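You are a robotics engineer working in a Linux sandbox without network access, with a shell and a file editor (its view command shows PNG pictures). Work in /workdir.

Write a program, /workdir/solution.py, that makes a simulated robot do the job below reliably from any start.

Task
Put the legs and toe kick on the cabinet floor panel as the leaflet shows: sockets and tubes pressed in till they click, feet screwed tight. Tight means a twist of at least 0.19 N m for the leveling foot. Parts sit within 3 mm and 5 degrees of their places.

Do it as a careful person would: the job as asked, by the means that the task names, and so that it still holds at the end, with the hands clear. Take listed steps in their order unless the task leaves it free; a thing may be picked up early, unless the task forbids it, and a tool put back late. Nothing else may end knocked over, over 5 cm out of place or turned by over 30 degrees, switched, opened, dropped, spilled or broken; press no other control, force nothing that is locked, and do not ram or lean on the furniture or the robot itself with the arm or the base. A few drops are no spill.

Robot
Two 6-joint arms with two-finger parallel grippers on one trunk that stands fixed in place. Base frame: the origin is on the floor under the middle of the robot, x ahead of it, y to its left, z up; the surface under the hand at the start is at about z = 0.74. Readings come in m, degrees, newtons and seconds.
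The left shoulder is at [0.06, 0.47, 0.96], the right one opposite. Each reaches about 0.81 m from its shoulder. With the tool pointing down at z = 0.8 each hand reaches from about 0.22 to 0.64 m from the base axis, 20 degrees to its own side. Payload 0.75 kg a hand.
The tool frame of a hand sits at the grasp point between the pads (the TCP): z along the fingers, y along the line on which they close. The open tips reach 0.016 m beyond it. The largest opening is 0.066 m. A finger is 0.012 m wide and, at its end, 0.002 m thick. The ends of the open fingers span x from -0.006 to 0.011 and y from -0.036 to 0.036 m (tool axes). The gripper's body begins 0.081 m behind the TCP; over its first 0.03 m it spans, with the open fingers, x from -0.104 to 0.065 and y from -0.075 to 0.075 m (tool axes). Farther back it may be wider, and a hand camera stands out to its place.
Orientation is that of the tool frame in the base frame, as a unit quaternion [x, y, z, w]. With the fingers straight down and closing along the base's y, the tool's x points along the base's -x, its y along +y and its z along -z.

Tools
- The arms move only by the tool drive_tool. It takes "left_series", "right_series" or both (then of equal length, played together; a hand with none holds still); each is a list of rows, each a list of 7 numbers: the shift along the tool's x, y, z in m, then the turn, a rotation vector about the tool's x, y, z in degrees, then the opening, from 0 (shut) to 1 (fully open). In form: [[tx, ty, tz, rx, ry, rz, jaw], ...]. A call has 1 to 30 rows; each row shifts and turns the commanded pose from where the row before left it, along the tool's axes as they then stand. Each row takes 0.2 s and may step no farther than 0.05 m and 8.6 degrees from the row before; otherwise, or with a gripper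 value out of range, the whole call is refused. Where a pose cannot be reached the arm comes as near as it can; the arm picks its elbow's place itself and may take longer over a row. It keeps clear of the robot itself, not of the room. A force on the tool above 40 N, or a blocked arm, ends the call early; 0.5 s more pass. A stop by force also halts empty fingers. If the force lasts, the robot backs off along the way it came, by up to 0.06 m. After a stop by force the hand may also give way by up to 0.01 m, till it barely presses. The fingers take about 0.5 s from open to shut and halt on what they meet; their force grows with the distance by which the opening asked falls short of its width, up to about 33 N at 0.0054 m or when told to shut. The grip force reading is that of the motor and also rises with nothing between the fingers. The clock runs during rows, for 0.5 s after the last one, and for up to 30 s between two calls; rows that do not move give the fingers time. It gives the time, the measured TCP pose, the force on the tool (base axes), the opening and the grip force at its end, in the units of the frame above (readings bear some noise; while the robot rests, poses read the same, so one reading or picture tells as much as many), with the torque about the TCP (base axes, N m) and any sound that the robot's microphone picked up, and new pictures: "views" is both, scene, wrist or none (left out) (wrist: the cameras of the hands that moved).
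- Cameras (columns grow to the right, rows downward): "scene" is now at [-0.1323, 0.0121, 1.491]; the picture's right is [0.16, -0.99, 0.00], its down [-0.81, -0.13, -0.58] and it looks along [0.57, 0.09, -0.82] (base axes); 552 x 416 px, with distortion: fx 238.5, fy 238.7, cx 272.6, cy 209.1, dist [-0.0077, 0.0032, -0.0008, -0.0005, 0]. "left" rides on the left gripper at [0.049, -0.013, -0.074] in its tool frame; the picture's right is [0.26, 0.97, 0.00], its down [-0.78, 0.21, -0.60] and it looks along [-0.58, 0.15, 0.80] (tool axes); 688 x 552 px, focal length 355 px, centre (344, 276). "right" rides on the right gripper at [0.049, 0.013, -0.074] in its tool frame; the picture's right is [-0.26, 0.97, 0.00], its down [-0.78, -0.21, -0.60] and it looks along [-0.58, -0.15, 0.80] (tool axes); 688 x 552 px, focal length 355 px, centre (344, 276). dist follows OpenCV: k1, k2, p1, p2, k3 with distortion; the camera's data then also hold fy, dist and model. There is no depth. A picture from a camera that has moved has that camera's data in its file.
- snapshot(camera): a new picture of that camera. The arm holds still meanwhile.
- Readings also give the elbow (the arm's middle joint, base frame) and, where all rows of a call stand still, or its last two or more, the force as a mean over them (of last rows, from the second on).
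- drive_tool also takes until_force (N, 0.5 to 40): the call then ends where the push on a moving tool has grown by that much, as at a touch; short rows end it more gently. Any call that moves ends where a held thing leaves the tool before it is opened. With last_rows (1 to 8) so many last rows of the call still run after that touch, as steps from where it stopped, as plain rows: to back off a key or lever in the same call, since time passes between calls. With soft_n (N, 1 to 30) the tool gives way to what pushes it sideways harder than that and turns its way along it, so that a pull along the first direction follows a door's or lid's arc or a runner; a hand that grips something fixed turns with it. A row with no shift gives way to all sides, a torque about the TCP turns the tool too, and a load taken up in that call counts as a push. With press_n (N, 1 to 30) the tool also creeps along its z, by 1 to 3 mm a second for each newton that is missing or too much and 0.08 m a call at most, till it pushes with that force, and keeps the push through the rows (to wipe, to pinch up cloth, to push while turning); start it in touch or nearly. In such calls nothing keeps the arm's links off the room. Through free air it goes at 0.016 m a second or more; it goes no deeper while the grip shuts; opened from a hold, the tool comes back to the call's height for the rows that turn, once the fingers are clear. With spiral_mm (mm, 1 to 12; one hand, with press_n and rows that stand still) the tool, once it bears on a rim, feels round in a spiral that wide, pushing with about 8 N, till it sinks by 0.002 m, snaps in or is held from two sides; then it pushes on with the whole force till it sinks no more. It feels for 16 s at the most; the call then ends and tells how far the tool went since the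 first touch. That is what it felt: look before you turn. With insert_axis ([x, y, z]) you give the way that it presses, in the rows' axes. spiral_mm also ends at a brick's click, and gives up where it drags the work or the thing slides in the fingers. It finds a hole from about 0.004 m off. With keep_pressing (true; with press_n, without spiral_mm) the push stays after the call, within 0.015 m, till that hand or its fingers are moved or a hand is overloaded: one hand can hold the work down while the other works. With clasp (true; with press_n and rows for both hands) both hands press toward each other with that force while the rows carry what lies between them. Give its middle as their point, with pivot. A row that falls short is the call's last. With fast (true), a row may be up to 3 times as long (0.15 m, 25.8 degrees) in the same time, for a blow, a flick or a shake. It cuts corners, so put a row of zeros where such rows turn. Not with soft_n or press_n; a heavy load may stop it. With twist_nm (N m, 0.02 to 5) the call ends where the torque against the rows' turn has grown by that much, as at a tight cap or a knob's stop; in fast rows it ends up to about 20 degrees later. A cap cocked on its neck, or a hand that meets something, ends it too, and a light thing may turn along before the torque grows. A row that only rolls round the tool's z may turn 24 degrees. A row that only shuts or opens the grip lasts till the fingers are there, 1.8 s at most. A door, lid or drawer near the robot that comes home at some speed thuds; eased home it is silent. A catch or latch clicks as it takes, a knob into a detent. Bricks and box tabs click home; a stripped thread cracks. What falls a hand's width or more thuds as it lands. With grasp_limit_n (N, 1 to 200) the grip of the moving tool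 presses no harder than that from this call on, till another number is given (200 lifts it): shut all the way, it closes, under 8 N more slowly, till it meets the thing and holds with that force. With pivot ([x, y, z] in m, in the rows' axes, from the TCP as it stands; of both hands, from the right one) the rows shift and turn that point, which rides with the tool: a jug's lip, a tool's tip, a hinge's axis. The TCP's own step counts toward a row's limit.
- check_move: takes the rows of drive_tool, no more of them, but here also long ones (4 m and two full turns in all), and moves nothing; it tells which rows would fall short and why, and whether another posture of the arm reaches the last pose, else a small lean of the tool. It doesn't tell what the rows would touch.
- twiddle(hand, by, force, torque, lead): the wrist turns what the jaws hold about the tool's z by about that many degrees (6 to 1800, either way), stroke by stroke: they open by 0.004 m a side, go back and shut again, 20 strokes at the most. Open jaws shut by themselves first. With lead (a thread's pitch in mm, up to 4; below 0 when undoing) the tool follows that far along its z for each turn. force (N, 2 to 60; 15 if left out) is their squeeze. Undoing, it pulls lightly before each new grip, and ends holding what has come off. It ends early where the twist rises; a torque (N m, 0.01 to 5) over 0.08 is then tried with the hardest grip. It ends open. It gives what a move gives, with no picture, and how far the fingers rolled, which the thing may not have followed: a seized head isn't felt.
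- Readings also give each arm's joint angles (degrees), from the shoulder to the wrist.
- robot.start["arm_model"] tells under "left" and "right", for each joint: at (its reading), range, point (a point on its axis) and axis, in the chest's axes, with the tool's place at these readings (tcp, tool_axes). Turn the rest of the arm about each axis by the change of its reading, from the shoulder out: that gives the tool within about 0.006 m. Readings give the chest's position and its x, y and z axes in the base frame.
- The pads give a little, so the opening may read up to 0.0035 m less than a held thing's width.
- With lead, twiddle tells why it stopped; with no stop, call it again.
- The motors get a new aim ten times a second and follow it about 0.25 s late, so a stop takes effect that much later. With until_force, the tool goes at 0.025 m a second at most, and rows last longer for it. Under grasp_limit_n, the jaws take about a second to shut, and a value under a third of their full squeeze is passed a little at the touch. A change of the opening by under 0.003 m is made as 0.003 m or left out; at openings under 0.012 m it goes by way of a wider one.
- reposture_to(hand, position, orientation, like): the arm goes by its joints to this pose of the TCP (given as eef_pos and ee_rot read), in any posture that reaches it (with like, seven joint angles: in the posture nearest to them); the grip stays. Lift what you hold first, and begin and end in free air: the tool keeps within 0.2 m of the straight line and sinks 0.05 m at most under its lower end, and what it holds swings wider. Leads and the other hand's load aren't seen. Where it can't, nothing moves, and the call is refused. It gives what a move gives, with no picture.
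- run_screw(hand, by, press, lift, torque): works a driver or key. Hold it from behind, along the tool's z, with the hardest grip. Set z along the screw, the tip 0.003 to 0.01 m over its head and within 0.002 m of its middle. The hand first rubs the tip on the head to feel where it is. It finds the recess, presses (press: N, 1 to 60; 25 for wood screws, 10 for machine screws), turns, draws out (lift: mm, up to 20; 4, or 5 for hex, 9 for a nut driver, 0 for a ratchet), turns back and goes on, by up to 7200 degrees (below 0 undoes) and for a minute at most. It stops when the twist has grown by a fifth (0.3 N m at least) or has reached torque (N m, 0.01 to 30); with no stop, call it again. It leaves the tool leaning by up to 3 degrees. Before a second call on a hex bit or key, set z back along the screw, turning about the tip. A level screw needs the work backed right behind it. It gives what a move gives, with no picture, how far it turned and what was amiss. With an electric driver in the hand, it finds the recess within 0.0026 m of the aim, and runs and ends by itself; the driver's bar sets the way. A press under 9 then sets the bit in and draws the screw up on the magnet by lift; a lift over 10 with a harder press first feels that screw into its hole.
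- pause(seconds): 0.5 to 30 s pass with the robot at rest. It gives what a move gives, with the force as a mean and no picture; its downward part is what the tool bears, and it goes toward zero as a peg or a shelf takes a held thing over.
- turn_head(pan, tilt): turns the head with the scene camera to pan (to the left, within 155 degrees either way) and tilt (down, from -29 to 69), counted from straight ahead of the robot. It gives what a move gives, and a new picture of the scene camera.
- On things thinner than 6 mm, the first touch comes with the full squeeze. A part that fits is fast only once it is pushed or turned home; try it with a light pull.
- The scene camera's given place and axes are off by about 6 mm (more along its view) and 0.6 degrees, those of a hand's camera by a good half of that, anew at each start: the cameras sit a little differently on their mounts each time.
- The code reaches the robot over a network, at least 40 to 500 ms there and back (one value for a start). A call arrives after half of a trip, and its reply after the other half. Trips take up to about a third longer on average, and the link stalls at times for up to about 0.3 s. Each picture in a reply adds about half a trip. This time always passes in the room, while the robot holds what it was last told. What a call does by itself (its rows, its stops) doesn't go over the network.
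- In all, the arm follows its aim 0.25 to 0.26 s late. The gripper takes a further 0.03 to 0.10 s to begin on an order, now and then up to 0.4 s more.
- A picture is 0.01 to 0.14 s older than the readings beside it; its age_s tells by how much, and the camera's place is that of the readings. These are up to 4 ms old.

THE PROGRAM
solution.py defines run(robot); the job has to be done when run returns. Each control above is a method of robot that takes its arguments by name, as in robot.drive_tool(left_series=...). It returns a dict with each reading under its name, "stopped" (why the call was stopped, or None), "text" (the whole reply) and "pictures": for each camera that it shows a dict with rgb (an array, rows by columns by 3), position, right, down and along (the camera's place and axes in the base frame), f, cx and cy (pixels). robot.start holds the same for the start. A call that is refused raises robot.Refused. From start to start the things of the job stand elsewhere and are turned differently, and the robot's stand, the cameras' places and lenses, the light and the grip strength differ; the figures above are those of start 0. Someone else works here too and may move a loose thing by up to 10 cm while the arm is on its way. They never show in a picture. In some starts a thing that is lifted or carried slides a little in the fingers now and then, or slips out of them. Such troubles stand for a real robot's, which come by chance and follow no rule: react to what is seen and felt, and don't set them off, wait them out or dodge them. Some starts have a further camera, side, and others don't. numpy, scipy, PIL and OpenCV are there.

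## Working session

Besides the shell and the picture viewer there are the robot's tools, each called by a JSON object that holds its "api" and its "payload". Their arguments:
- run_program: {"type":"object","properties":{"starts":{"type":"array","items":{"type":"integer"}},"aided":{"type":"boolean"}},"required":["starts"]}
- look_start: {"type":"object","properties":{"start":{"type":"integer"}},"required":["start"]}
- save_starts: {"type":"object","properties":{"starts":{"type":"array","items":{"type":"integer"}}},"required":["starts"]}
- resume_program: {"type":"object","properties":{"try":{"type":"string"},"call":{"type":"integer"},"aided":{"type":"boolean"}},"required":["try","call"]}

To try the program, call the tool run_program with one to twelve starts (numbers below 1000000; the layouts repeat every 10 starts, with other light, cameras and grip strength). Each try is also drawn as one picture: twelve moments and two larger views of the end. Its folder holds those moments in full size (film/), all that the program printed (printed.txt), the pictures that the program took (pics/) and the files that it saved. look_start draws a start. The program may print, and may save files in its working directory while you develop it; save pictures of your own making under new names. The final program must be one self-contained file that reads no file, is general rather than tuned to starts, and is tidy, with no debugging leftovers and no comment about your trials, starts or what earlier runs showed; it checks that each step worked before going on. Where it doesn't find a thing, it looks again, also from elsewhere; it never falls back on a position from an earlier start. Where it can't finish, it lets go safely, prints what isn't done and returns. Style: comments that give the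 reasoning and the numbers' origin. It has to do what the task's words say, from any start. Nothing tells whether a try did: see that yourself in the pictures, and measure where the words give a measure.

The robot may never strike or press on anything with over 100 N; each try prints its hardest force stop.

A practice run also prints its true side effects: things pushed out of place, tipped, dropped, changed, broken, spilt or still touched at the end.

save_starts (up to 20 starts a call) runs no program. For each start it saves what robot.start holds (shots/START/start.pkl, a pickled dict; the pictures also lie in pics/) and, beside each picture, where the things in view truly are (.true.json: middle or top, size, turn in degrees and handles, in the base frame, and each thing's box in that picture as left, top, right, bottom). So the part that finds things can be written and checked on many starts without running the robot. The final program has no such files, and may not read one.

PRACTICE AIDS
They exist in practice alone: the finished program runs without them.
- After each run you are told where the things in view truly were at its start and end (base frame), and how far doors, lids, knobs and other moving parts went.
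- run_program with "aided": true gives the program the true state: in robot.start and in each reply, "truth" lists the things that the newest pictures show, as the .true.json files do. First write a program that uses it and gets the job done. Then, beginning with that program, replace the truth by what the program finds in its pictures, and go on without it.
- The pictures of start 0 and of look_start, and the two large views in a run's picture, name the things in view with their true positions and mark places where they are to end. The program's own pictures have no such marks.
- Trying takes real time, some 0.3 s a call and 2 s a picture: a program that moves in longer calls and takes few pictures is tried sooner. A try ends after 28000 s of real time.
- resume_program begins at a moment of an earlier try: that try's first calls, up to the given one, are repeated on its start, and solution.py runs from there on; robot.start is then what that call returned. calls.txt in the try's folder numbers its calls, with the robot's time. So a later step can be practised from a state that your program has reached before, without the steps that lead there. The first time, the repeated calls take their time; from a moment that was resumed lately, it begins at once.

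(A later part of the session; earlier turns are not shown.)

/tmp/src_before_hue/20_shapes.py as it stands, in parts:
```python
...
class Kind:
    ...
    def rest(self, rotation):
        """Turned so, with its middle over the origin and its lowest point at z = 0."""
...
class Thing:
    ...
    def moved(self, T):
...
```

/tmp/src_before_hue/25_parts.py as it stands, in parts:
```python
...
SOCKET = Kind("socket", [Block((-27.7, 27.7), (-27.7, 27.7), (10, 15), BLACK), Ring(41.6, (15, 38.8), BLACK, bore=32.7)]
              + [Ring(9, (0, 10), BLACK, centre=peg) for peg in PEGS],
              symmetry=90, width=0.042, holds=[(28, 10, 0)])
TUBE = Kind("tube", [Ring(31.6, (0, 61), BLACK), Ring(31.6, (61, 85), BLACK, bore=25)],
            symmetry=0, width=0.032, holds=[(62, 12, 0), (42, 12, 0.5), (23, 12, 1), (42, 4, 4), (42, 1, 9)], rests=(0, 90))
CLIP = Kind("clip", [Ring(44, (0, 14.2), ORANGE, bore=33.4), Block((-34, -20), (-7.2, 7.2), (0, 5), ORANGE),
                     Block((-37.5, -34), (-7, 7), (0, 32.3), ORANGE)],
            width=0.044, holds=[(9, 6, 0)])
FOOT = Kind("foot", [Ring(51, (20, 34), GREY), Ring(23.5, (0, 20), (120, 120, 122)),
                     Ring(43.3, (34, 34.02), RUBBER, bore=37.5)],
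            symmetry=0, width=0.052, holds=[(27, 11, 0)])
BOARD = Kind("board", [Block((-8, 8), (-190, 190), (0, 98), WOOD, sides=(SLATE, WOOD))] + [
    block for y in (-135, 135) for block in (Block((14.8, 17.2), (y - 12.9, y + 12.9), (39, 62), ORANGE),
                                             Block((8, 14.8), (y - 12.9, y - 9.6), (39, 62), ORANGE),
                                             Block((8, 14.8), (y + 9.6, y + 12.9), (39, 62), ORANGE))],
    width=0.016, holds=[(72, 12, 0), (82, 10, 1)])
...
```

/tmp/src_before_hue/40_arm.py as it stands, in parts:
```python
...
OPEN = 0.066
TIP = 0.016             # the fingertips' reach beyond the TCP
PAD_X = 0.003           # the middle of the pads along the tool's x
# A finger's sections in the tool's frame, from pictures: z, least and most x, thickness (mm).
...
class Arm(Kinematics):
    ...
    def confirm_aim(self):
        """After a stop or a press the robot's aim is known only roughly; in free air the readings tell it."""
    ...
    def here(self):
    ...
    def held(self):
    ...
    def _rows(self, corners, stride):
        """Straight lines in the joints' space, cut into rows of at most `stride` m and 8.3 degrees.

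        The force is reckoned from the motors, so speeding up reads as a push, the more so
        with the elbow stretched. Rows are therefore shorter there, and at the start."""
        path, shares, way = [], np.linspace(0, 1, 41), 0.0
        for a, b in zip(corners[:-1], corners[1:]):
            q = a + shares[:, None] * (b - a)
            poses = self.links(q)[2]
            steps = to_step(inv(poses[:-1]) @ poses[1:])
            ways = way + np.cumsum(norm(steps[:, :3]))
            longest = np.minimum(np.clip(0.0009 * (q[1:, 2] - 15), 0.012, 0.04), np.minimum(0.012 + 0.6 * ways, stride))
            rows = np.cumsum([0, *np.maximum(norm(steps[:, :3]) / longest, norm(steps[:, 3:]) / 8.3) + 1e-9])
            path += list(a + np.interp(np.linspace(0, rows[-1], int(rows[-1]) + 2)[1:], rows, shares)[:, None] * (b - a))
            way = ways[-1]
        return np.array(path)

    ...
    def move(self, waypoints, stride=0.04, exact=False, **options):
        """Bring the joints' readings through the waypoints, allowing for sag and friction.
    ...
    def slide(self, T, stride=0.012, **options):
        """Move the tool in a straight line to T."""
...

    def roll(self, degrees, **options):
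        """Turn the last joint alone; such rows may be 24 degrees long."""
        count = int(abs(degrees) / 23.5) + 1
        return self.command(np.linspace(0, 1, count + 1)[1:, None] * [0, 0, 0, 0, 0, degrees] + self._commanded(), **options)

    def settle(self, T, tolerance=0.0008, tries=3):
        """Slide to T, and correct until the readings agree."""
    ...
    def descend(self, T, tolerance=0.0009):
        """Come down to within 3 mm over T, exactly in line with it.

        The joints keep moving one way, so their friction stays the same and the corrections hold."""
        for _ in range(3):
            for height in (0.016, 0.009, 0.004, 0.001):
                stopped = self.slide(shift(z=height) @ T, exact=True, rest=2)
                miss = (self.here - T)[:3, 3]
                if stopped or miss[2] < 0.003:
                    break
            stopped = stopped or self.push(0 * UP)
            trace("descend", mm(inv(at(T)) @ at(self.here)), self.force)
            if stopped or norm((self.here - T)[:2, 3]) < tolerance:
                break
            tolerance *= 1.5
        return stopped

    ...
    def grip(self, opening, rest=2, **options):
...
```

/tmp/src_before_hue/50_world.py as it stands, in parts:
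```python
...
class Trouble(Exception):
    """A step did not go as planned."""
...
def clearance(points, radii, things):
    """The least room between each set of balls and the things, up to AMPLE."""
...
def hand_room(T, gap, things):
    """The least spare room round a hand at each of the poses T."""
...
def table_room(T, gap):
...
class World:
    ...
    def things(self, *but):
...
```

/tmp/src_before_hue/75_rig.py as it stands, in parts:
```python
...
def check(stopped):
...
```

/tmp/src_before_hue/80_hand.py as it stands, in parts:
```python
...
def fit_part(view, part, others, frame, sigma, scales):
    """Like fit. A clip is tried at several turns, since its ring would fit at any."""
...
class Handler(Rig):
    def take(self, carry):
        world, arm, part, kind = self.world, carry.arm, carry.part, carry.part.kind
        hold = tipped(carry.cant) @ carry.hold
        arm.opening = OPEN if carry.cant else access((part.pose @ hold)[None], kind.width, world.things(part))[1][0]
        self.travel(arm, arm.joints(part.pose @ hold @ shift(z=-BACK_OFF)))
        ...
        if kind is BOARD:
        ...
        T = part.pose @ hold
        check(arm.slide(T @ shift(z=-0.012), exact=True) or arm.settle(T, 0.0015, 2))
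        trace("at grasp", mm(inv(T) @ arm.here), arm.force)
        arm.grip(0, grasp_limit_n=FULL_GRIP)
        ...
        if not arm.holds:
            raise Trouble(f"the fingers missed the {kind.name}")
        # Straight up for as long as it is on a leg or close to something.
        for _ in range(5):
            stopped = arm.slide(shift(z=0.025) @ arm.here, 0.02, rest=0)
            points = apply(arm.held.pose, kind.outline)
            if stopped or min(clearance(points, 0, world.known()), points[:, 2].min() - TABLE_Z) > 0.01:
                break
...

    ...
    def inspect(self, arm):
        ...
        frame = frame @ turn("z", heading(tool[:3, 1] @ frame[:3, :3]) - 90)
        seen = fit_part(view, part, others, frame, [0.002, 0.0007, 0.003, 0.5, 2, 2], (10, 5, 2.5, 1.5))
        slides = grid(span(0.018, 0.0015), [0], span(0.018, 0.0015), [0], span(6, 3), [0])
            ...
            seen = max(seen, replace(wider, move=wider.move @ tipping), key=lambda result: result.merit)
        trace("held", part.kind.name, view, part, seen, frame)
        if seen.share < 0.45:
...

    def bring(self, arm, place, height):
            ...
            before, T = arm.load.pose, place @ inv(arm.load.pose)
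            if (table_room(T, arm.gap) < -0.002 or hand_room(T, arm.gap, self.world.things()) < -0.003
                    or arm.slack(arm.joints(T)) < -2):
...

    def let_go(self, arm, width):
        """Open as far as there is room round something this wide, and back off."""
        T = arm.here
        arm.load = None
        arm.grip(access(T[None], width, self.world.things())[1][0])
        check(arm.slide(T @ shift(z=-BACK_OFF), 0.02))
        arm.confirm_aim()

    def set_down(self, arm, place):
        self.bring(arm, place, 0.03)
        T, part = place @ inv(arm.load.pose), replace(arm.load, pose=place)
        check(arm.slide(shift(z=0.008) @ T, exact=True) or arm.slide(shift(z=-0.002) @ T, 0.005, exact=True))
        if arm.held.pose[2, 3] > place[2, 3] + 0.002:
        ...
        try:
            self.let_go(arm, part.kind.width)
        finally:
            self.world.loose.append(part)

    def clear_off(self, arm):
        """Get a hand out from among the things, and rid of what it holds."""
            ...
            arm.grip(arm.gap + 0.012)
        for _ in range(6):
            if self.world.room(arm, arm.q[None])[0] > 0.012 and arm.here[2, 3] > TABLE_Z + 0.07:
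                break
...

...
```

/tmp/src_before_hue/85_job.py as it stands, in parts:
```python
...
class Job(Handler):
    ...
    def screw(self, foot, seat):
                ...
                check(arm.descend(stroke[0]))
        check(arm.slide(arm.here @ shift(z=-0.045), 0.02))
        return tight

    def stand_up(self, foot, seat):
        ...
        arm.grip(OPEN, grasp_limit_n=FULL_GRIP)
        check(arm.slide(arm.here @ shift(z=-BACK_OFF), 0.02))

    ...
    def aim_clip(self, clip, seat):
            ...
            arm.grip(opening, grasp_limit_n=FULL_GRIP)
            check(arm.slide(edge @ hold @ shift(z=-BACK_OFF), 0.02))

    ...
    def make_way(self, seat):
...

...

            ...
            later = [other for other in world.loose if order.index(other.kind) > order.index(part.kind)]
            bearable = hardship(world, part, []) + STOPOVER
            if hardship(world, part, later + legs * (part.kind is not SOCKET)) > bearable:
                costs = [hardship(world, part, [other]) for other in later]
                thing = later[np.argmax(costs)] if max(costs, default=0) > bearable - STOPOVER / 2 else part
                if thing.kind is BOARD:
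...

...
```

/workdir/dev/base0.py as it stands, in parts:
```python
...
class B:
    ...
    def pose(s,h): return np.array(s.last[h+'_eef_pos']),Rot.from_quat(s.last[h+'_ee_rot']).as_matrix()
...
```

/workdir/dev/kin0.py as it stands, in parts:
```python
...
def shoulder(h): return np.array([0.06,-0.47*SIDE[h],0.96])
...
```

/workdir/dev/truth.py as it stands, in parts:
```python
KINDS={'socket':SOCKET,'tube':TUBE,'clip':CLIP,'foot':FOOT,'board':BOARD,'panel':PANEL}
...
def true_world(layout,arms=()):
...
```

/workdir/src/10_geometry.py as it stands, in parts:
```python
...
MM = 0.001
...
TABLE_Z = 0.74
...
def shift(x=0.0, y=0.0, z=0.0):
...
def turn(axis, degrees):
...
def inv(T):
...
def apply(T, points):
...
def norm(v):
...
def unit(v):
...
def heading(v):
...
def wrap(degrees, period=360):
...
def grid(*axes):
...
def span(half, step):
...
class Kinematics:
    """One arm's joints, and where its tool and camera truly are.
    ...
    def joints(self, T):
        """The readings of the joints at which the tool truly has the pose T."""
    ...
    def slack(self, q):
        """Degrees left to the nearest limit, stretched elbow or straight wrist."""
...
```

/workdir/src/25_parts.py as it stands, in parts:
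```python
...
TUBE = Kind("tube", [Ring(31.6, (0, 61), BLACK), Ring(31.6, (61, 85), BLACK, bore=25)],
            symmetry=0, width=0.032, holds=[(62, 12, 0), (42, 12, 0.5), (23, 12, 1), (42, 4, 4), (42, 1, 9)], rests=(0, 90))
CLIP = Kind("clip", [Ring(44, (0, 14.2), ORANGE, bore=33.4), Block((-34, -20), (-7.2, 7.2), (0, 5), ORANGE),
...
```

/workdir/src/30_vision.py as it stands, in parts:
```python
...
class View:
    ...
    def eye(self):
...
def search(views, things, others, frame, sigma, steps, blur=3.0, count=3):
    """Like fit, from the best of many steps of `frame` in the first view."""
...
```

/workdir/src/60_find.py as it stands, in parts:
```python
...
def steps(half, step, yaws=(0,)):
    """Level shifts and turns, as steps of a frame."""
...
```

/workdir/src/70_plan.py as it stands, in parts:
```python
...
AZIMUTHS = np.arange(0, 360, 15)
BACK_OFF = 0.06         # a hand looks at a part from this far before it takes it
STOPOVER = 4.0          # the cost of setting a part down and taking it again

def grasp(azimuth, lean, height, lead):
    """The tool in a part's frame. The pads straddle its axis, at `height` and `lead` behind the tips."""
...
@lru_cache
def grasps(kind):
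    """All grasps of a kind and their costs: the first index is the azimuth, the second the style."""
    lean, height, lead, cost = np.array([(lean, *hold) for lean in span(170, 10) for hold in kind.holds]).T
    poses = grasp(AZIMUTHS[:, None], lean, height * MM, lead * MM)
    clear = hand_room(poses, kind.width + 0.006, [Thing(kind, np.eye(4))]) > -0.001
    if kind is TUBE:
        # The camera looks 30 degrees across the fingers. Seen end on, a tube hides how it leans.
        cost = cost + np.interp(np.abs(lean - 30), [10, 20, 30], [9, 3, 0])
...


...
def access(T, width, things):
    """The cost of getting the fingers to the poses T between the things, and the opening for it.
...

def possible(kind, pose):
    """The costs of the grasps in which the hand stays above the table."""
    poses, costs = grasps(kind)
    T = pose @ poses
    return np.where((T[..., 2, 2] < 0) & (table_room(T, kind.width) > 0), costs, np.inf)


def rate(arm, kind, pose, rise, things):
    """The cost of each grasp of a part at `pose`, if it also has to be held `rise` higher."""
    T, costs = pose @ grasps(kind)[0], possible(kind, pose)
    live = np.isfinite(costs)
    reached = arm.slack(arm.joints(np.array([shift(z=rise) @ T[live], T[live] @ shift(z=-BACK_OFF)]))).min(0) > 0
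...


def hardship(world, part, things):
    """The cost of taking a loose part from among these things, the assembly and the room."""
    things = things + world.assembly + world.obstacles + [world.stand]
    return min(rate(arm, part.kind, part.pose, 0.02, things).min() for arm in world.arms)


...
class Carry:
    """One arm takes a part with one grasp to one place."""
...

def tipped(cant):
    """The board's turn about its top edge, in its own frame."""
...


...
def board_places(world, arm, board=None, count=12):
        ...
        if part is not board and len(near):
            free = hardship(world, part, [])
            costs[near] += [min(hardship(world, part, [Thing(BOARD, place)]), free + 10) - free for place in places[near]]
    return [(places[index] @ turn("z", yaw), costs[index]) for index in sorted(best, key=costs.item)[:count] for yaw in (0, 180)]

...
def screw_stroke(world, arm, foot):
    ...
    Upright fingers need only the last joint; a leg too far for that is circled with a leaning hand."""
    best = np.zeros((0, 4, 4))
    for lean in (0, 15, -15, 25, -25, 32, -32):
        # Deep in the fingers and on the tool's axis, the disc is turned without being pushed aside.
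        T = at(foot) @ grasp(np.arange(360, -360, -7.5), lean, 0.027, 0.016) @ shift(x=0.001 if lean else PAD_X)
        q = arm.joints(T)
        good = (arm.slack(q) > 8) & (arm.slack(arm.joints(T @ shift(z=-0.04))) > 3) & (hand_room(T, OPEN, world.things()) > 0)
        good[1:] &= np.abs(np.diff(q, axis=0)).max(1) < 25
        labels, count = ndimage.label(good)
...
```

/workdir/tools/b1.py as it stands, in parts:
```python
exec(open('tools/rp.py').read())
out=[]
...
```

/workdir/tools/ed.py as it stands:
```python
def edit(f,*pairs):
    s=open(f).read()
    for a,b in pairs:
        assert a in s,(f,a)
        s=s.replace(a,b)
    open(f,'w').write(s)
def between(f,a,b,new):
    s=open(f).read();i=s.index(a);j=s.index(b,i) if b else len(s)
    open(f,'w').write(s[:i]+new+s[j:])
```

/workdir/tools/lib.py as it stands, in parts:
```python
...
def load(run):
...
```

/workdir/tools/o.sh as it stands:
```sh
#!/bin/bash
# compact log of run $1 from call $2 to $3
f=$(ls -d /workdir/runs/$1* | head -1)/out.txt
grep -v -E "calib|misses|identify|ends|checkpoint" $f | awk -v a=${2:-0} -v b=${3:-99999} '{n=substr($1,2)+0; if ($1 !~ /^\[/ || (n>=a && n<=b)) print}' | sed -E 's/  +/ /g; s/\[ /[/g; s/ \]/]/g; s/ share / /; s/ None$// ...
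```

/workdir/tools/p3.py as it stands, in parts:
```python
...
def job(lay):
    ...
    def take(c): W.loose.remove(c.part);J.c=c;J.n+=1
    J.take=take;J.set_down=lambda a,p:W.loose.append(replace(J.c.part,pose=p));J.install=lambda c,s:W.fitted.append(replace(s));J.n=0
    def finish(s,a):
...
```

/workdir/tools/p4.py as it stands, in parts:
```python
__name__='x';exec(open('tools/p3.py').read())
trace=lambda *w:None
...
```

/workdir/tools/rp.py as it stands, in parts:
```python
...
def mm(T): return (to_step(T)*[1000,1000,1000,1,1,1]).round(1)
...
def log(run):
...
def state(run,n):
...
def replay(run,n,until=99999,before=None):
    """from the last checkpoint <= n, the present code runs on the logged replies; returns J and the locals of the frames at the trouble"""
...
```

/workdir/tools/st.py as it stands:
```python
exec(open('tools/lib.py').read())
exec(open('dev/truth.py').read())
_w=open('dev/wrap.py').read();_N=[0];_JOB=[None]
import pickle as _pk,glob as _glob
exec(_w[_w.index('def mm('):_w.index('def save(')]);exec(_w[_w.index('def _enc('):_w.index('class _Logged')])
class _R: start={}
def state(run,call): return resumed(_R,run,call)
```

```bash
cd /workdir && tools/o.sh 024_start33 255 345 | cut -c1-150; echo; tools/o.sh 024_start36 215 232 | cut -c1-150; echo;  tools/o.sh 024_start35 236 252 | cut -c1-150
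```

```text
[255 511s] gripped 0.0294 [-4.5 -5.1 2.8]
[257 512s] held tube 0.99 n 158 [-0.7 0. -0.8 0.1 -0.3 0.]
[259 515s] held tube 0.95 n 121 [0.1 0. 0.2 0. 0.3 -0.]
[261 519s] down [0.3 -0.4 0.8 0.2 -0.2 -0.1] [0.5 1.8 3.4]
[263 522s] == the tube at the front right left 8.0 True 0.0 tilts 30.0 60.0
[266 535s] take tube 0.96 n 192 [-0.5 0.8 -0.3 0.4 -0. -0.]
[269 540s] at grasp [0.1 -1.8 0.1 0.2 0.3 -0.1] [-2.6 5.9 2.7]
[270 541s] gripped 0.0304 [-1.6 5.2 1.6]
[272 542s] held tube 0.84 n 147 [-0.1 -0.1 -0.2 1.8 -0.1 0.1]
[273 548s] TROUBLE stopped in row 23 (left hand): the held thing left the tool; the commanded pose is now the measured one
[277 555s] panel [(90, 0.61), (246, 0.95)]
[277 555s] board [(20, 0.66)]
[281 568s] == the tube at the front right right 13.3 False 0.0 tilts 10.0 10.0
[284 581s] take tube 0.95 n 185 [0.9 0.5 -0.7 -0. -0. -0.]
[287 587s] at grasp [0.4 -1. 1.7 -0.2 -0.1 -0.3] [5.5 8.2 -2.4]
[288 588s] gripped 0.0294 [5. 8.9 0.4]
[290 589s] held tube 0.95 n 157 [-1. 0.2 -1.1 1.4 -0.5 0.2]
[292 592s] held tube 0.88 n 92 [0. -0.5 -2.8 0.4 40.5 2.1]
[292 592s] TROUBLE the tube has slid too far in the fingers
[299 607s] TROUBLE stopped in row 22 (right hand): the force on the tool passed its limit at 40 N (the readings are from after the stop); the commande
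[303 615s] panel [(87, 0.61), (245, 0.95)]
[303 615s] board [(19, 0.65)]
[303 615s] forgotten foot [0.345 -0.1025 0.757]
[315 641s] == the tube at the front right right 1.5 True 0.0 tilts 20.0 20.0
[319 656s] take tube 0.95 n 201 [1.8 0.7 0.5 0.4 -0.1 -0.]
[321 660s] at grasp [-0.5 -0.6 -1.2 -0. -0.4 -0.2] [-1.4 -0.5 1.9]
[322 661s] gripped 0.0304 [-2.1 -2.3 1.9]
[324 662s] held tube 0.95 n 206 [-0.4 0. 0. 0.5 -0.2 0.]
[326 665s] held tube 0.95 n 178 [-0. -0. -0. 0.1 0.5 -0.]
[326 665s] seat 0.92 n 369 [0.3 -0.4 0.1 0. -0. 0.]
[328 669s] over [-0.5 0.1 8.7 0. 0. 0.]
[330 672s] wiggle [0.4 -5. -13.8 -0.8 -0.4 0.4] [1.3 3.4 2.5]
[332 675s] straight [0.1 -1.4 7.7 0.1 -0.3 -0.] [-2.5 -3. 3.]
[333 677s] push 12 [0.3308 0.1041 0.8317] [4.5 10.1 12.5]
[334 679s] push 18 [0.3314 0.1044 0.831] [4.2 7.4 22.4] snap
[338 685s] seat 0.87 n 408 [0. -0.1 0.2 0.1 -0.1 0.]
[338 685s] part tube 0.92 n 121 [-0.4 -0.4 0.2 0.4 -0.2 -0.]
[338 685s] off [-0.2 -0.1 0.2 0.5 0. 0.]
[338 685s] DONE the tube at the front right
[338 685s] == the tube at the front left right 12.2 False 0.0 tilts 0.0 0.0
[340 688s] take tube 0.16 n 25 [-4. -8.7 -0.2 0. -0. -19.1]
[340 688s] TROUBLE the tube is not where it was
[344 696s] panel [(71, 0.56), (254, 0.95)]
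[344 696s] board [(20, 0.66)]
 File "solution.py", line 2309, in work
 if self.advance(seat):
 ~~~~~~~~~~~~^^^^^^
 File "solution.py", line 2276, in advance
 self.take(carry)
 ~~~~~~~~~^^^^^^^
 File "solution.py", line 1638, in take
 part.pose = self.sight_board(part, part.pose, [0.005, 0.005, 0.001, 0.3, 0.3, 1], steps(0.012, 0.002))
 ~~~~~~~~~~~~~~~~^^^^^^^^^^^^^^^^^^^^^^^^^^^^^^^^^^^^^^^^^^^^^^^^^^^^^^^^^^^^^^^^^^^^^^^^^^
 File "solution.py", line 1685, in sight_board
 raise Trouble("the board is not where it was")
<run_path>.Trouble: the board is not where it was

During handling of the above exception, another exception occurred:

Traceback (most recent call last):
 File "solution.py", line 2450, in run
 try: _run(_Logged(robot))
 ~~~~^^^^^^^^^^^^^^^^
 File "solution.py", line 2337, in run
 job.work()
 ~~~~~~~~^^
 File "solution.py", line 2318, in work
 trace("TROUBLE", trouble)
 ~~~~~^^^^^^^^^^^^^^^^^^^^
 File "solution.py", line 2381, in trace
 if _TR[0]>=MAX_TROUBLE: raise RuntimeError('too many troubles')
 ^^^^^^^^^^^^^^^^^^^^^^^^^^^^^^^^^^^^^^^
RuntimeError: too many troubles


[215 482s] push 18 [0.5018 0.2853 0.8245] [3.2 -2.3 22.9]
[216 484s] push 24 [0.5022 0.2857 0.8236] [2.8 -0.6 27.7] snap
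[220 490s] seat 0.70 n 91 [-3.6 1.6 0. 0. -0. 0.6]
[220 490s] part tube 0.90 n 122 [-0. -0.1 -0.2 0.3 -0.2 0.]
[220 490s] off [0.2 0.2 -0.2 0.4 0. 0.]
[220 490s] DONE the tube at the rear left
[220 490s] == the tube at the front right right 11.6 False 0.0 tilts 30.0 60.0
[223 503s] take tube 0.95 n 197 [-0. 0.4 -1.7 -0. 0. 0.1]
[225 508s] at grasp [0.3 -0.6 0.8 -0.1 0.1 0.1] [0.3 0. 1.1]
[226 510s] gripped 0.0297 [1.2 1.8 4.2]
[228 511s] held tube 0.78 n 137 [-1.2 0.3 0.2 -1.9 1. 0.4]
[228 511s] TROUBLE the tube has slid too far in the fingers

[236 556s] push 18 [0.5057 0.2387 0.8288] [1.1 -1.9 17.4]
[237 558s] push 24 [0.5071 0.238 0.8276] [6.2 -3.4 25.9] snap
[241 565s] seat 0.92 n 165 [-0.6 0.6 0.7 -0. -0.1 0.]
[241 565s] part tube 0.73 n 62 [-0.2 0.1 -0.4 0.1 -0.2 0.]
[241 565s] off [-0. 0.1 -0.4 0.2 0. -0.]
[241 565s] DONE the tube at the rear left
[241 565s] == the tube at the front right right 9.1 True 0.0 tilts 30.0 60.0
[244 578s] take tube 0.87 n 181 [-1.7 -1.5 -2. 0.1 0.3 0.6]
[246 583s] at grasp [-0. -0.4 0.2 -0.3 0. -0.1] [0.9 -0.4 4.]
[247 585s] gripped 0.03 [1.7 0.9 5.7]
[249 587s] held tube 0.44 n 79 [2.4 0.8 1.4 -0.4 0.3 0.]
[249 587s] TROUBLE the tube can't be made out in the fingers
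```

```bash
cd /workdir && cat > /tmp/e2.py <<'EOF'
exec(open('tools/ed.py').read())
between('src/80_hand.py','''        seen = fit_part(view, part, others, frame, [0.002, 0.0007''','''        trace("held", part.kind.name''','''        # A wide search for edges may be led astray by what lies behind the part.
        fits = [fit_part(view, part, others, frame, [0.002, 0.0007, 0.003, 0.5, 2, 2], scales)
                for scales in ((10, 5, 2.5, 1.5), (3, 2, 1.5))]
        slides = grid(span(0.018, 0.0015), [0], span(0.018, 0.0015), [0], span(6, 3), [0])
        for lean in span(90, 15) if max(result.share for result in fits) < 0.7 else []:
            tipping = frame @ turn("y", lean) @ inv(frame)
            wider = search([view], [part.moved(tipping)], others, tipping @ frame, [0.008, 0.0007, 0.008, 0.5, 6, 4], slides, 5)
            fits.append(replace(wider, move=wider.move @ tipping))
        seen = max(fits, key=lambda result: result.merit)
''')
EOF
python3 /tmp/e2.py && cat > /tmp/r2.py <<'EOF'
exec(open('tools/rp.py').read())
def trace(*w):
    if w[0]=='held': print(w[0],w[1],'%.2f n%d'%(w[4].share,w[4].found),mm(inv(w[5])@w[4].move@w[5]))
for run,n in (('024_start33',292),('024_start35',249),('024_start36',228)):
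    t=time.time();J,F=replay(run,n,n);print('%.1fs'%(time.time()-t))
    if 'bring' in F:
        f=F['bring'];a=f['arm'];T=f['T'];print(table_room(T,a.gap),hand_room(T,a.gap,J.world.things()),a.slack(a.joints(T)),a.joints(T).round())
EOF
python3 /tmp/r2.py
```

```text
held tube 0.95 n157 [-1.   0.2 -1.1  1.4 -0.5  0.2]
held tube 1.00 n163 [  1.7  -0.3 -12.6   5.1 -57.3  -6. ]
ended at 292 Trouble('the tube has slid too far in the fingers') ['advance', 'set_down', 'bring']
3.4s
-0.026013914362224222 0.016 9.398201149439693 [30. 61. 66. 20. 97. 16.]
held tube 0.87 n122 [ 2.1  0.4  1.1 -1.5  0.3  0.1]
ended at 249 Stop('end') ['advance', 'install', 'enter', 'bring', 'travel', 'move', 'command', 'call', 'f']
2.5s
0.02858093905146275 0.013252927091399053 18.61616035525936 [37. 51. 74. 61. 75. 55.]
held tube 0.78 n137 [-1.2  0.3  0.2 -1.9  1.   0.4]
ended at 228 Trouble('the tube has slid too far in the fingers') ['advance', 'set_down', 'bring']
2.5s
-0.0022539253140664295 0.012248677319002015 15.15512993339501 [ 65.  55.  82. -46.  88. 149.]
```

```bash
cd /workdir && sed -i 's/if (table_room(T, arm.gap) < -0.002 or hand_room/if (table_room(T, arm.gap) < -0.004 or hand_room/' src/80_hand.py && cat > /tmp/far.py <<'EOF'
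exec(open('tools/rp.py').read())
import json
S=pickle.load(open('shots/9/start.pkl','rb'));print(S['arm_model']['left']['range'])
def far(things,S):
    sh=[Kinematics(s,S).shoulder for s in('left','right')];o=[]
    for t in things:
        if t['name'].split()[-1] in KINDS and 'panel' not in t['name']:
            c=np.array(t['centre']);d=[norm((c-s)[:2]) for s in sh];i=np.argmin(d)
            o.append((round(min(d),3),t['name'].split()[-1],int(wrap(t['yaw']-90-heading(c-sh[i]))) if t['tilt']>45 else '-'))
    return sorted(set(o),key=lambda x:-x[0])[:3]
for lay in range(10):
    row=[]
    for run in (f'023_start{20+lay}',f'024_start{30+lay}'):
        f=open(f'runs/{run}/log.pk','rb');T={};S=None
        for k in range(70):
            n,kk,r=pickle.load(f);S=S or r;t=r.get('truth',[]);t=t['things'] if isinstance(t,dict) else t
            for x in t: T.setdefault((x['name'],round(x['centre'][0],2),round(x['centre'][1],2)),x)
        row.append(far(T.values(),S))
    print(lay,*row)
EOF
python3 /tmp/far.py | sed 's/np.float64//g'; tools/o.sh 024_start39 305 325 | head -12
```

```text
[[-175.0, 175.0], [-104.0, 70.0], [0.0, 0.0], [2.0, 178.0], [-175.0, 175.0], [-105.0, 126.0], [-175.0, 175.0]]
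0 [((0.688), 'tube', -156), ((0.682), 'tube', 55), ((0.663), 'foot', '-')] [((0.688), 'tube', -156), ((0.682), 'tube', 55), ((0.663), 'foot', '-')]
1 [((0.668), 'foot', '-'), ((0.653), 'board', '-'), ((0.615), 'foot', '-')] [((0.668), 'foot', '-'), ((0.653), 'board', '-'), ((0.615), 'foot', '-')]
2 [((0.715), 'tube', 129), ((0.661), 'foot', '-'), ((0.654), 'tube', -130)] [((0.715), 'tube', 129), ((0.661), 'foot', '-'), ((0.654), 'tube', -130)]
3 [((0.664), 'foot', '-'), ((0.66), 'board', '-'), ((0.65), 'foot', '-')] [((0.663), 'foot', '-'), ((0.66), 'board', '-'), ((0.65), 'foot', '-')]
4 [((0.678), 'foot', '-'), ((0.668), 'board', '-'), ((0.596), 'tube', -69)] [((0.678), 'foot', '-'), ((0.668), 'board', '-'), ((0.596), 'tube', -69)]
5 [((0.724), 'clip', '-'), ((0.678), 'foot', '-'), ((0.655), 'board', '-')] [((0.723), 'clip', '-'), ((0.678), 'foot', '-'), ((0.655), 'board', '-')]
6 [((0.698), 'board', '-'), ((0.635), 'socket', '-'), ((0.631), 'socket', '-')] [((0.698), 'board', '-'), ((0.632), 'socket', '-'), ((0.596), 'foot', '-')]
[305 602s] push 24 [0.2876 0.2123 0.8291] [2.1 -2.9 26.5]
[306 604s] push 30 [0.2888 0.2111 0.8277] [2.9 -3.5 33.3] snap
[310 609s] seat 0.94 n 294 [-1.7 1.2 0.3 -0. -0. -0.2]
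[310 609s] part tube 0.76 n 69 [-0.1 0. 0. 0. -0.1 -0.]
[310 609s] off [-0.1 0. 0. 0.1 0. 0.]
[310 609s] DONE the tube at the front right
[310 609s] == the tube at the front left left 37.2 False 0.0 tilts 48.0 40.0
[312 615s] take tube 0.81 n 157 [2.1 -1.1 -1.5 0. 0.1 0.]
[315 620s] TROUBLE row 2 (row 2: joint 2 at its end (1 is at the shoulder); short by 0.005 m and 0.0 degrees)
[321 631s] panel [(224, 0.91), (51, 0.53)]
[321 631s] board [(47, 0.94)]
[321 631s] TROUBLE no hand can bring the tube at the front leftTraceback (most recent call last):
  File "/tmp/far.py", line 16, in <module>
    n,kk,r=pickle.load(f);S=S or r;t=r.get('truth',[]);t=t['things'] if isinstance(t,dict) else t
           ~~~~~~~~~~~^^^
EOFError: Ran out of input
```

```bash
cd /workdir && sed -i 's/for lay in range(10):/for lay in (7,8,9):/; s/            n,kk,r=pickle.load(f);S=S or r;/            try: n,kk,r=pickle.load(f)\n            except EOFError: break\n            S=S or r;/' /tmp/far.py && python3 /tmp/far.py | sed 's/np.float64//g'; grep -E "==|TROUBLE" runs/023_start29/out.txt | cut -c1-140 | head -20; cat > /tmp/r3.py <<'EOF'
exec(open('tools/rp.py').read())
J=state('024_start39',321)
for p in J.world.loose: print(p.kind.name,p.middle,[norm((p.middle-a.shoulder)[:2]).round(3) for a in J.arms],p.pose[:3,2].round(2))
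print(J.world.panel.pose[:3,3]);print(J.arms[0].errors.round(4))
EOF
python3 /tmp/r3.py
```

```text
[[-175.0, 175.0], [-104.0, 70.0], [0.0, 0.0], [2.0, 178.0], [-175.0, 175.0], [-105.0, 126.0], [-175.0, 175.0]]
7 [((0.698), 'tube', -173), ((0.697), 'board', '-'), ((0.677), 'foot', '-')] [((0.698), 'tube', -173), ((0.696), 'board', '-'), ((0.677), 'foot', '-')]
8 [((0.727), 'tube', 76), ((0.595), 'tube', 97), ((0.577), 'socket', '-')] [((0.727), 'tube', 76), ((0.595), 'tube', 97), ((0.578), 'socket', '-')]
9 [((0.743), 'tube', 24), ((0.676), 'tube', 138), ((0.663), 'foot', '-')] [((0.743), 'tube', 24), ((0.676), 'tube', 138), ((0.663), 'foot', '-')]
[52 131s] == the socket at the rear right left 1.0 True 0.0 tilts 0.0 0.0
[77 176s] == the socket at the rear left left 1.0 True 0.0 tilts 0.0 0.0
[99 208s] == the socket at the front right left 1.0 True 0.0 tilts 0.0 0.0
[124 242s] == the socket at the front left left 1.5 True 0.0 tilts 10.0 10.0
[147 276s] == make way board left 8.2 0 [548. 368. 740.   0.   0.   0.]
[163 298s] == make way foot left 7.6 0.0 [480. 760. 740.   0.   0.  90.]
[177 323s] == the tube at the rear right left 8.1 True 0.0 tilts 30.0 60.0
[200 359s] == the tube at the rear left right 10.5 False 0.0 tilts 30.0 60.0
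[215 391s] == the tube at the rear left left 0.2 True 0.0 tilts 10.0 10.0
[258 461s] == the tube at the front right right 11.7 False 0.0 tilts 30.0 60.0
[272 490s] == the tube at the front right left 0.0 True 0.0 tilts 0.0 0.0
[297 531s] == the tube at the front left left 39.1 False 0.0 tilts 52.0 52.0
[310 556s] == the tube at the front left left 7.3 True 0.0 tilts 30.0 60.0
[335 597s] == the clip at the front right left 0.0 True 0.0 tilts 0.0 0.0
[358 630s] == the clip at the front left left 0.3 True 0.0 tilts 0.0 0.0
[381 664s] == the foot at the rear right left 0.0 True 0.0 tilts 0.0 0.0
[500 848s] == the foot at the rear left left 2.4 True 0.0 tilts 10.0 10.0
[644 1060s] == the foot at the front right left 3.4 True 0.0 tilts 30.0 30.0
[752 1227s] == the foot at the front left right 4.6 False 0.0 tilts 10.0 10.0
[767 1254s] == the foot at the front left left 0.0 True 0.0 tilts 0.0 0.0
clip [0.5688 0.655  0.7561] [np.float64(0.541), np.float64(1.235)] [0. 0. 1.]
clip [0.3723 0.6699 0.7561] [np.float64(0.371), np.float64(1.182)] [0. 0. 1.]
tube [0.6699 0.0322 0.7543] [np.float64(0.751), np.float64(0.79)] [ 0.98 -0.18 -0.  ]
foot [0.6424 0.3162 0.757 ] [np.float64(0.602), np.float64(0.978)] [0. 0. 1.]
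foot [ 0.5602 -0.1474  0.757 ] [np.float64(0.795), np.float64(0.595)] [0. 0. 1.]
foot [ 0.4454 -0.0795  0.757 ] [np.float64(0.671), np.float64(0.549)] [0. 0. 1.]
board [0.3864 0.787  0.789 ] [np.float64(0.455), np.float64(1.299)] [0. 0. 1.]
foot [0.56  0.26  0.757] [np.float64(0.542), np.float64(0.885)] [0. 0. 1.]
[0.353  0.3482 0.758 ]
[-0.2203 -0.3105  0.1807  1.0133 -0.3367  3.2542  0.0221  0.0707  0.0462  0.0361 -0.0009 -0.015   0.0005  0.0614  0.2464 -0.0022 -0.0021 -0.0039  0.2452  0.0005  0.0226]
```

```bash
cd /workdir && grep -E "== the tube" runs/024_start38/out.txt runs/023_start28/out.txt | cut -c1-140; cat > tools/far.py <<'EOF'
exec(open('tools/st.py').read())
import json
# how much farther could the farthest parts of each layout lie?
for lay in map(int,sys.argv[1:]):
    S=pickle.load(open(f'shots/{lay}/start.pkl','rb'));R=type('R',(),dict(start=S,Refused=KeyError))();J=Job(R);W=true_world(lay,J.arms)
    out=[]
    for p in W.loose:
        a=min(J.arms,key=lambda a:norm(a.shoulder-p.middle));d=norm((p.middle-a.shoulder)[:2])
        if d<0.66 or p.kind is BOARD: continue
        u=unit((p.middle-a.shoulder)*[1,1,0]);c=[]
        for k in (0,.005,.01,.015,.02,.03,.04): c.append(hardship(W,p.moved(shift(*(u*k))),[]))
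        out.append(f'{p.kind.name} {d:.3f} '+' '.join('%.0f'%x for x in c))
    print(lay,*out,sep=' | ')
EOF
python3 tools/far.py 0 1 2 3 4 5 7 8 9
```

```text
runs/024_start38/out.txt:[168 326s] == the tube at the rear right right 10.6 True 0.0 tilts 30.0 60.0
runs/024_start38/out.txt:[193 368s] == the tube at the rear left right 12.3 False 0.0 tilts 0.0 0.0
runs/024_start38/out.txt:[199 380s] == the tube at the rear left right 12.7 False 0.0 tilts 10.0 10.0
runs/024_start38/out.txt:[212 404s] == the tube at the rear left left 7.6 True 0.0 tilts 30.0 60.0
runs/024_start38/out.txt:[238 451s] == the tube at the front right right 12.6 False 0.0 tilts 20.0 70.0
runs/024_start38/out.txt:[254 484s] == the tube at the front right right 0.0 True 0.0 tilts 0.0 0.0
runs/024_start38/out.txt:[277 520s] == the tube at the front left left 33.9 False 0.0 tilts 46.0 18.0
runs/024_start38/out.txt:[293 552s] == the tube at the front left left 7.0 True 0.0 tilts 30.0 60.0
0 | tube 0.688 3 4 4 5 7 8 11 | foot 0.663 2 2 2 2 2 3 3 | tube 0.682 6 6 7 7 7 8 10
1 | foot 0.667 2 2 2 2 2 3 4
2 | foot 0.661 1 2 2 2 2 3 3 | tube 0.714 8 9 9 14 15 inf inf
3 | foot 0.664 2 2 2 2 2 3 3
4 | foot 0.678 2 2 2 3 3 4 5
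5 | clip 0.723 5 6 6 inf inf inf inf | foot 0.678 2 2 2 3 3 4 4
7 | tube 0.698 3 3 4 5 6 7 26 | foot 0.677 2 2 2 2 3 4 4
8 | tube 0.727 13 14 15 inf inf inf inf
9 | tube 0.743 15 inf inf inf inf inf inf | foot 0.663 2 2 2 2 2 3 3 | tube 0.676 4 4 5 6 7 7 8
```

```bash
cd /workdir && cat > /tmp/r4.py <<'EOF'
exec(open('tools/rp.py').read())
for run,a,b in (('024_start39',311,316),('023_start29',298,304),('024_start38',278,284)):
    L=log(run)
    for n in range(a,b):
        nm,k,r=L[n];print(run[-2:],n,nm,np.delete(r['left_joint angles'],2),r['left_eef_pos'],r['left_ft_force'],r['left_finger_gap'],[v[:70] for kk,v in r.items() if 'reach' in kk])
EOF
python3 /tmp/r4.py
```

```text
39 311 drive_tool [31.9 53.6 66.5 31.1 13.7  9.6] [0.6276, 0.088, 0.807] [-5.4, 2.3, 2.0] 0.0479 []Traceback (most recent call last):
  File "/tmp/r4.py", line 5, in <module>
    nm,k,r=L[n];print(run[-2:],n,nm,np.delete(r['left_joint angles'],2),r['left_eef_pos'],r['left_ft_force'],r['left_finger_gap'],[v[:70] for kk,v in r.items() if 'reach' in kk])
                                              ~^^^^^^^^^^^^^^^^^^^^^
KeyError: 'left_joint angles'
```

```bash
cd /workdir && sed -i "s/nm,k,r=L\[n\];print/nm,k,r=L[n];'left_eef_pos' in r and print/" /tmp/r4.py && python3 /tmp/r4.py
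```

```text
39 311 drive_tool [31.9 53.6 66.5 31.1 13.7  9.6] [0.6276, 0.088, 0.807] [-5.4, 2.3, 2.0] 0.0479 []
39 313 drive_tool [32.2 67.3 44.5 18.5 21.3 23. ] [0.6614, 0.0637, 0.7759] [-9.0, 5.4, 1.7] 0.0479 []
39 314 drive_tool [32.3 70.1 40.4 18.8 22.5 23.1] [0.6649, 0.0589, 0.7692] [-8.8, 5.4, 5.3] 0.0479 []
39 315 drive_tool [32.3 70.1 40.4 18.8 22.4 23.1] [0.665, 0.0587, 0.7692] [-8.6, 5.2, 4.5] 0.0479 ['row 2 (row 2: joint 2 at its end (1 is at the shoulder); short by 0.00']
29 298 drive_tool [ 39.2  54.3  67.  -56.6  15.4  89.3] [0.6178, 0.072, 0.8056] [-3.5, 2.8, 3.6] 0.0479 []
29 300 drive_tool [ 38.2  66.7  48.1 -39.8  19.3  71.7] [0.6531, 0.0574, 0.7727] [-6.1, 6.3, 3.5] 0.0479 []
29 301 drive_tool [ 37.8  70.3  41.8 -34.8  21.2  66.2] [0.6629, 0.0549, 0.7667] [-6.6, 6.2, 3.2] 0.0479 []
29 302 drive_tool [ 37.8  70.5  41.5 -35.2  21.4  66.8] [0.6634, 0.0552, 0.7669] [-1.8, 1.4, 1.8] 0.03 []
29 303 drive_tool [ 37.8  67.5  43.  -32.7  22.9  63.9] [0.6631, 0.0554, 0.7893] [7.4, -7.0, -5.0] 0.03 []
38 278 drive_tool [-55.1 -25.3 105.3   0.1  90.   -0.1] [0.2066, 0.6794, 1.1115] [1.0, 0.4, 0.2] 0.0484 []
38 279 drive_tool [ 36.   49.4  66.3 -11.7  18.  -90.7] [0.6189, 0.0797, 0.8431] [-0.1, -0.3, 1.7] 0.0484 []
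38 280 drive_tool [ 36.   51.9  69.5 -14.2  12.5 -87.6] [0.6113, 0.0828, 0.8051] [1.1, -0.3, 2.1] 0.0484 []
38 282 drive_tool [ 35.9  63.1  52.9  -9.3  18.  -92.9] [0.6392, 0.0625, 0.7726] [-7.7, 6.2, 2.4] 0.0484 []
38 283 drive_tool [ 36.   66.2  47.5 -10.6  19.7 -91.6] [0.6487, 0.0579, 0.7692] [-10.3, 8.1, 5.8] 0.0484 []
```

```bash
cd /workdir && cat > /tmp/r5.py <<'EOF'
exec(open('tools/st.py').read())
S=pickle.load(open('shots/8/start.pkl','rb'));R=type('R',(),dict(start=S,Refused=KeyError))();J=Job(R);a=J.arms[0]
def best(kind,lie,holds,dl,da,q5=12,q3=22,back=True,offs=(0,)):
    lean,h,lead,off=np.array([(l,*ho[:2],o) for l in span(170,dl) for ho in holds for o in offs]).T
    G=(grasp(np.arange(0,360,da)[:,None],lean,h*MM,lead*MM)@shift(x=off*MM)).reshape(-1,4,4)
    pose=shift(z=TABLE_Z)@lie;T=pose@G;ok=(T[:,2,2]<0)&(table_room(T,kind.width+.008)>0);G=G[ok]
    G=G[hand_room(G,kind.width+.006,[Thing(kind,np.eye(4))])>-.001];last=None
    def sl(T):
        q=a.joints(T);lo,hi=a.limits.T.copy();lo[2:5],hi[3]=(q3,-125,q5),125;return np.nan_to_num(np.minimum(q-lo,hi-q).min(-1),nan=-90)
    for r in np.arange(.66,.82,.002):
        T=shift(a.shoulder[0]+r,a.shoulder[1])@pose@G;ok=(sl(T)>0)&(sl(shift(z=.02)@T)>0)&(sl(T@shift(z=-BACK_OFF))>0)
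        if ok.any(): last=r
    return round(float(last),3)
ends=[(10,4,0),(75,4,0),(10,1,0),(75,1,0)]
for yaw in (0,30,60,75,90):
    lie=turn('z',yaw)@TUBE.rest(turn('y',90))
    print(yaw,best(TUBE,lie,TUBE.holds,10,15),'ends',best(TUBE,lie,list(TUBE.holds)+ends,10,15),'fine',best(TUBE,lie,ends+[(42,1,0)],4,5),'q5',best(TUBE,lie,ends+[(42,1,0)],4,5,2),'lead-2',best(TUBE,lie,[(8,-2,0),(77,-2,0)],4,5,2))
for k,hs in ((CLIP,[(9,2,0),(9,-4,0)]),(FOOT,[(27,4,0),(27,-3,0)]),(SOCKET,[(28,3,0),(28,-3,0)])):
    lie=k.rest(turn('z',20));print(k.name,best(k,lie,k.holds,10,15),[ (best(k,lie,[h],10,15),best(k,lie,[h],4,5,2)) for h in hs])
EOF
python3 /tmp/r5.py
```

```text
0 0.74 ends 0.772 fine 0.778 q5 0.78 lead-2 0.786
30 0.736 ends 0.762 fine 0.772 q5 0.776 lead-2 0.782
60 0.72 ends 0.734 fine 0.744 q5 0.744 lead-2 0.756
75 0.706 ends 0.712 fine 0.726 q5 0.726 lead-2 0.75
90 0.702 ends 0.702 fine 0.716 q5 0.716 lead-2 0.738
clip 0.724 [(0.72, 0.734), (0.734, 0.744)]
foot 0.734 [(0.75, 0.75), (0.758, 0.758)]
socket 0.744 [(0.752, 0.752), (0.758, 0.758)]
```

```bash
cd /workdir && cat > /tmp/e3.py <<'EOF'
exec(open('tools/ed.py').read())
edit('src/20_shapes.py',('(42, 4, 4), (42, 1, 9)]','(42, 4, 4)]'))
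edit('src/70_plan.py',
('''def grasps(kind):
    """All grasps of a kind and their costs: the first index is the azimuth, the second the style."""
    lean, height, lead, cost = np.array([(lean, *hold) for lean in span(170, 10) for hold in kind.holds]).T
    poses = grasp(AZIMUTHS[:, None], lean, height * MM, lead * MM)
''','''def grasps(kind, pinch=False):
    """All grasps of a kind and their costs: the first index is the azimuth, the second the style.

    A pinch with the very tips, at either end of a tube, reaches about 25 mm farther; it is good for dragging only."""
    azimuths, leans, holds = AZIMUTHS, span(170, 10), kind.holds
    if pinch:
        azimuths, leans = np.arange(0, 360, 5), span(170, 5)
        holds = [(height, lead, cost) for height in ((11, 74) if kind is TUBE else holds[0][:1])
                 for lead, cost in ((8, 0), (4, 1), (1, 3), (-2, 6))]
    lean, height, lead, cost = np.array([(lean, *hold) for lean in leans for hold in holds]).T
    poses = grasp(azimuths[:, None], lean, height * MM, lead * MM)
'''),
('''    if kind is TUBE:
        # The camera looks''','''    if kind is TUBE and not pinch:
        # The camera looks'''),
('''def possible(kind, pose):''','''def possible(kind, pose, pinch=False):'''),
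('''    poses, costs = grasps(kind)
''','''    poses, costs = grasps(kind, pinch)
'''),
('''def rate(arm, kind, pose, rise, things):''','''def rate(arm, kind, pose, rise, things, pinch=False):'''),
('''    T, costs = pose @ grasps(kind)[0], possible(kind, pose)
''','''    T, costs = pose @ grasps(kind, pinch)[0], possible(kind, pose, pinch)
'''),
('''def hardship(world, part, things):''','''def hardship(world, part, things, pinch=False):'''),
('''    return min(rate(arm, part.kind, part.pose, 0.02, things).min() for arm in world.arms)
''','''    return min(rate(arm, part.kind, part.pose, 0.02, things, pinch).min() for arm in world.arms)


def too_far(world, part):
    """Whether a part lies where the shoulder's stop (0.73 m out) leaves hardly any proper grasp."""
    return min(norm((part.middle - arm.shoulder)[:2]) for arm in world.arms) > 0.69 and hardship(world, part, []) > 11
'''),
('''def tipped(cant):''','''def plan_drag(world, part):
    """The cheapest way to pinch a far part and drag it 35 mm nearer, or None."""
    kind, things = part.kind, world.things(part)
    best = Carry(np.inf, None, None, None, None, False)
    for arm in world.arms:
        take = rate(arm, kind, part.pose, 0, things, pinch=True)
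        for veer in span(50, 25) if np.isfinite(take).any() else []:
            way = turn("z", heading(arm.shoulder - part.middle) + veer)
            place = way @ shift(x=0.035) @ inv(way) @ part.pose
            total = take + rate(arm, kind, place, 0, things, pinch=True) / 4 + (veer / 30) ** 2
            if total.min() < best.cost and clearance(apply(place, kind.outline), 0, things) > 0.004:
                best = Carry(total.min(), arm, part, grasps(kind, True)[0].reshape(-1, 4, 4)[total.argmin()], place, False)
    return best if best.arm else None


def tipped(cant):'''),
('''            free = hardship(world, part, [])
            costs[near] += [min(hardship(world, part, [Thing(BOARD, place)]), free + 10) - free for place in places[near]]
''','''            far = too_far(world, part)
            free = min(hardship(world, part, [], far), 99)
            costs[near] += [min(hardship(world, part, [Thing(BOARD, place)], far) - free, 10) for place in places[near]]
'''),
('''    best = np.zeros((0, 4, 4))
    for lean in (0, 15, -15, 25, -25, 32, -32):
''','''    best = np.zeros((0, 4, 4))
    for elbow, lean in grid([38, 30], [0, 15, -15, 25, -25, 32, -32]):
        # With the elbow almost straight, the arm comes to rest too coarsely; that is the last resort.
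        if elbow < 38 and not lean and len(best) > 9:
            break
'''),
('''        good = (arm.slack(q) > 8) & (arm.slack(arm.joints(T @ shift(z=-0.04))) > 3) & (hand_room(T, OPEN, world.things()) > 0)
''','''        good = ((arm.slack(q) > 8) & (q[:, 2] > elbow) & (arm.slack(arm.joints(T @ shift(z=-0.04))) > 3)
                & (hand_room(T, OPEN, world.things()) > 0))
'''))
edit('src/80_hand.py',
('''    def take(self, carry):
        world, arm, part, kind = self.world, carry.arm, carry.part, carry.part.kind
''','''    def seize(self, carry):
        """Look at a part once more from close by, and shut the fingers on it."""
        world, arm, part, kind = self.world, carry.arm, carry.part, carry.part.kind
'''),
('''        check(arm.slide(T @ shift(z=-0.012), exact=True) or arm.settle(T, 0.0015, 2))
        trace("at grasp"''','''        stopped = arm.slide(T @ shift(z=-0.012), exact=True) or arm.settle(T, 0.0015, 2)
        # At the end of its reach the arm may fall a little short.
        check(norm((arm.here - T)[:3, 3]) > 0.005 and stopped)
        trace("at grasp"'''),
('''            raise Trouble(f"the fingers missed the {kind.name}")
''','''            raise Trouble(f"the fingers missed the {kind.name}")

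    def take(self, carry):
        world, arm, kind = self.world, carry.arm, carry.part.kind
        self.seize(carry)
'''),
('''        check(arm.slide(T @ shift(z=-BACK_OFF), 0.02))
        arm.confirm_aim()
''','''        check(arm.back_off())
        arm.confirm_aim()
'''),
('''        T = arm.here
        arm.load = None
        arm.grip(access(T[None], width, self.world.things())[1][0])
''','''        arm.load = None
        arm.grip(access(arm.here[None], width, self.world.things())[1][0])
'''),
('''        T, part = place @ inv(arm.load.pose), replace(arm.load, pose=place)
''','''        T = place @ inv(arm.load.pose)
'''),
('''        try:
            self.let_go(arm, part.kind.width)
        finally:
            self.world.loose.append(part)
''','''        self.leave_at(arm, place)

    def drag(self, carry):
        arm, way = carry.arm, carry.place @ inv(carry.part.pose)
        self.seize(carry)
        check(arm.slide(shift(z=0.001) @ way @ arm.here, 0.008))
        trace("dragged", mm(inv(way @ carry.part.pose) @ arm.held.pose), arm.force, arm.gap)
        self.leave_at(arm, way @ carry.part.pose)

    def leave_at(self, arm, place):
        part = replace(arm.load, pose=place)
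        try:
            self.let_go(arm, part.kind.width)
        finally:
            self.world.loose.append(part)
'''))
edit('src/70_plan.py',('''BACK_OFF = 0.06         # a hand looks at a part from this far before it takes it
''',''))
edit('src/40_arm.py',
('''PAD_X = 0.003 ''','''BACK_OFF = 0.06         # a hand looks at a part from this far before it takes it
PAD_X = 0.003 '''),
('''            rows = np.cumsum([0, *np.maximum(norm(steps[:, :3]) / longest, norm(steps[:, 3:]) / 8.3) + 1e-9])
''','''            bends = np.abs(np.diff(q[:, 2])) / np.maximum(0.15 * (q[1:, 2] - 11), 1)
            rows = np.cumsum([0, *np.max([norm(steps[:, :3]) / longest, norm(steps[:, 3:]) / 8.3, bends], 0) + 1e-9])
'''),
('''    def roll(self''','''    def back_off(self, distance=BACK_OFF):
        """Draw back along the fingers, as far as the arm reaches."""
        poses = self.here @ shift(z=-np.linspace(0, distance, 7))
        reached = np.cumprod(self.slack(self.joints(poses)) > -7).sum()
        return self.slide(poses[max(reached, 3) - 1], 0.02)

    def roll(self'''),
('''        for _ in range(3):
            for height in (0.016''','''        for _ in range(6):
            for height in (0.016'''),
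('''            if stopped or norm((self.here - T)[:2, 3]) < tolerance:
                break
            tolerance *= 1.5
''','''            miss = (self.here - T)[:3, 3]
            if stopped or (norm(miss[:2]) < tolerance and miss[2] > -0.004):
                break
            tolerance *= 1.3
'''))
edit('src/85_job.py',
('check(arm.slide(arm.here @ shift(z=-0.045), 0.02))','check(arm.back_off(0.045))'),
('check(arm.slide(arm.here @ shift(z=-BACK_OFF), 0.02))','check(arm.back_off())'),
('check(arm.slide(edge @ hold @ shift(z=-BACK_OFF), 0.02))','check(arm.back_off())'),
('''            bearable = hardship(world, part, []) + STOPOVER
            if hardship(world, part, later + legs * (part.kind is not SOCKET)) > bearable:
                costs = [hardship(world, part, [other]) for other in later]
''','''            far = too_far(world, part)
            bearable = hardship(world, part, [], far) + STOPOVER
            carry = plan_drag(world, part) if far else None
            if carry and carry.cost < 1.25 * bearable + 2:
                trace("== drag", part.kind.name, carry.arm.side, round(carry.cost, 1), round(bearable, 1), carry.arm.joints(part.pose @ carry.hold).round(), mm(carry.hold))
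                self.drag(carry)
                return True
            if hardship(world, part, later + legs * (part.kind is not SOCKET), far) > bearable:
                costs = [hardship(world, part, [other], far) for other in later]
'''))
edit('tools/p3.py',('J.take=take;','J.take=take;J.drag=lambda c:setattr(c.part,"pose",c.place);'))
EOF
python3 /tmp/e3.py && python3 tools/p3.py 8 9 | cut -c1-170
```

```text
Traceback (most recent call last):
  File "/tmp/e3.py", line 2, in <module>
    edit('src/20_shapes.py',('(42, 4, 4), (42, 1, 9)]','(42, 4, 4)]'))
    ~~~~^^^^^^^^^^^^^^^^^^^^^^^^^^^^^^^^^^^^^^^^^^^^^^^^^^^^^^^^^^^^^^
  File "<string>", line 4, in edit
AssertionError: ('src/20_shapes.py', '(42, 4, 4), (42, 1, 9)]')
```

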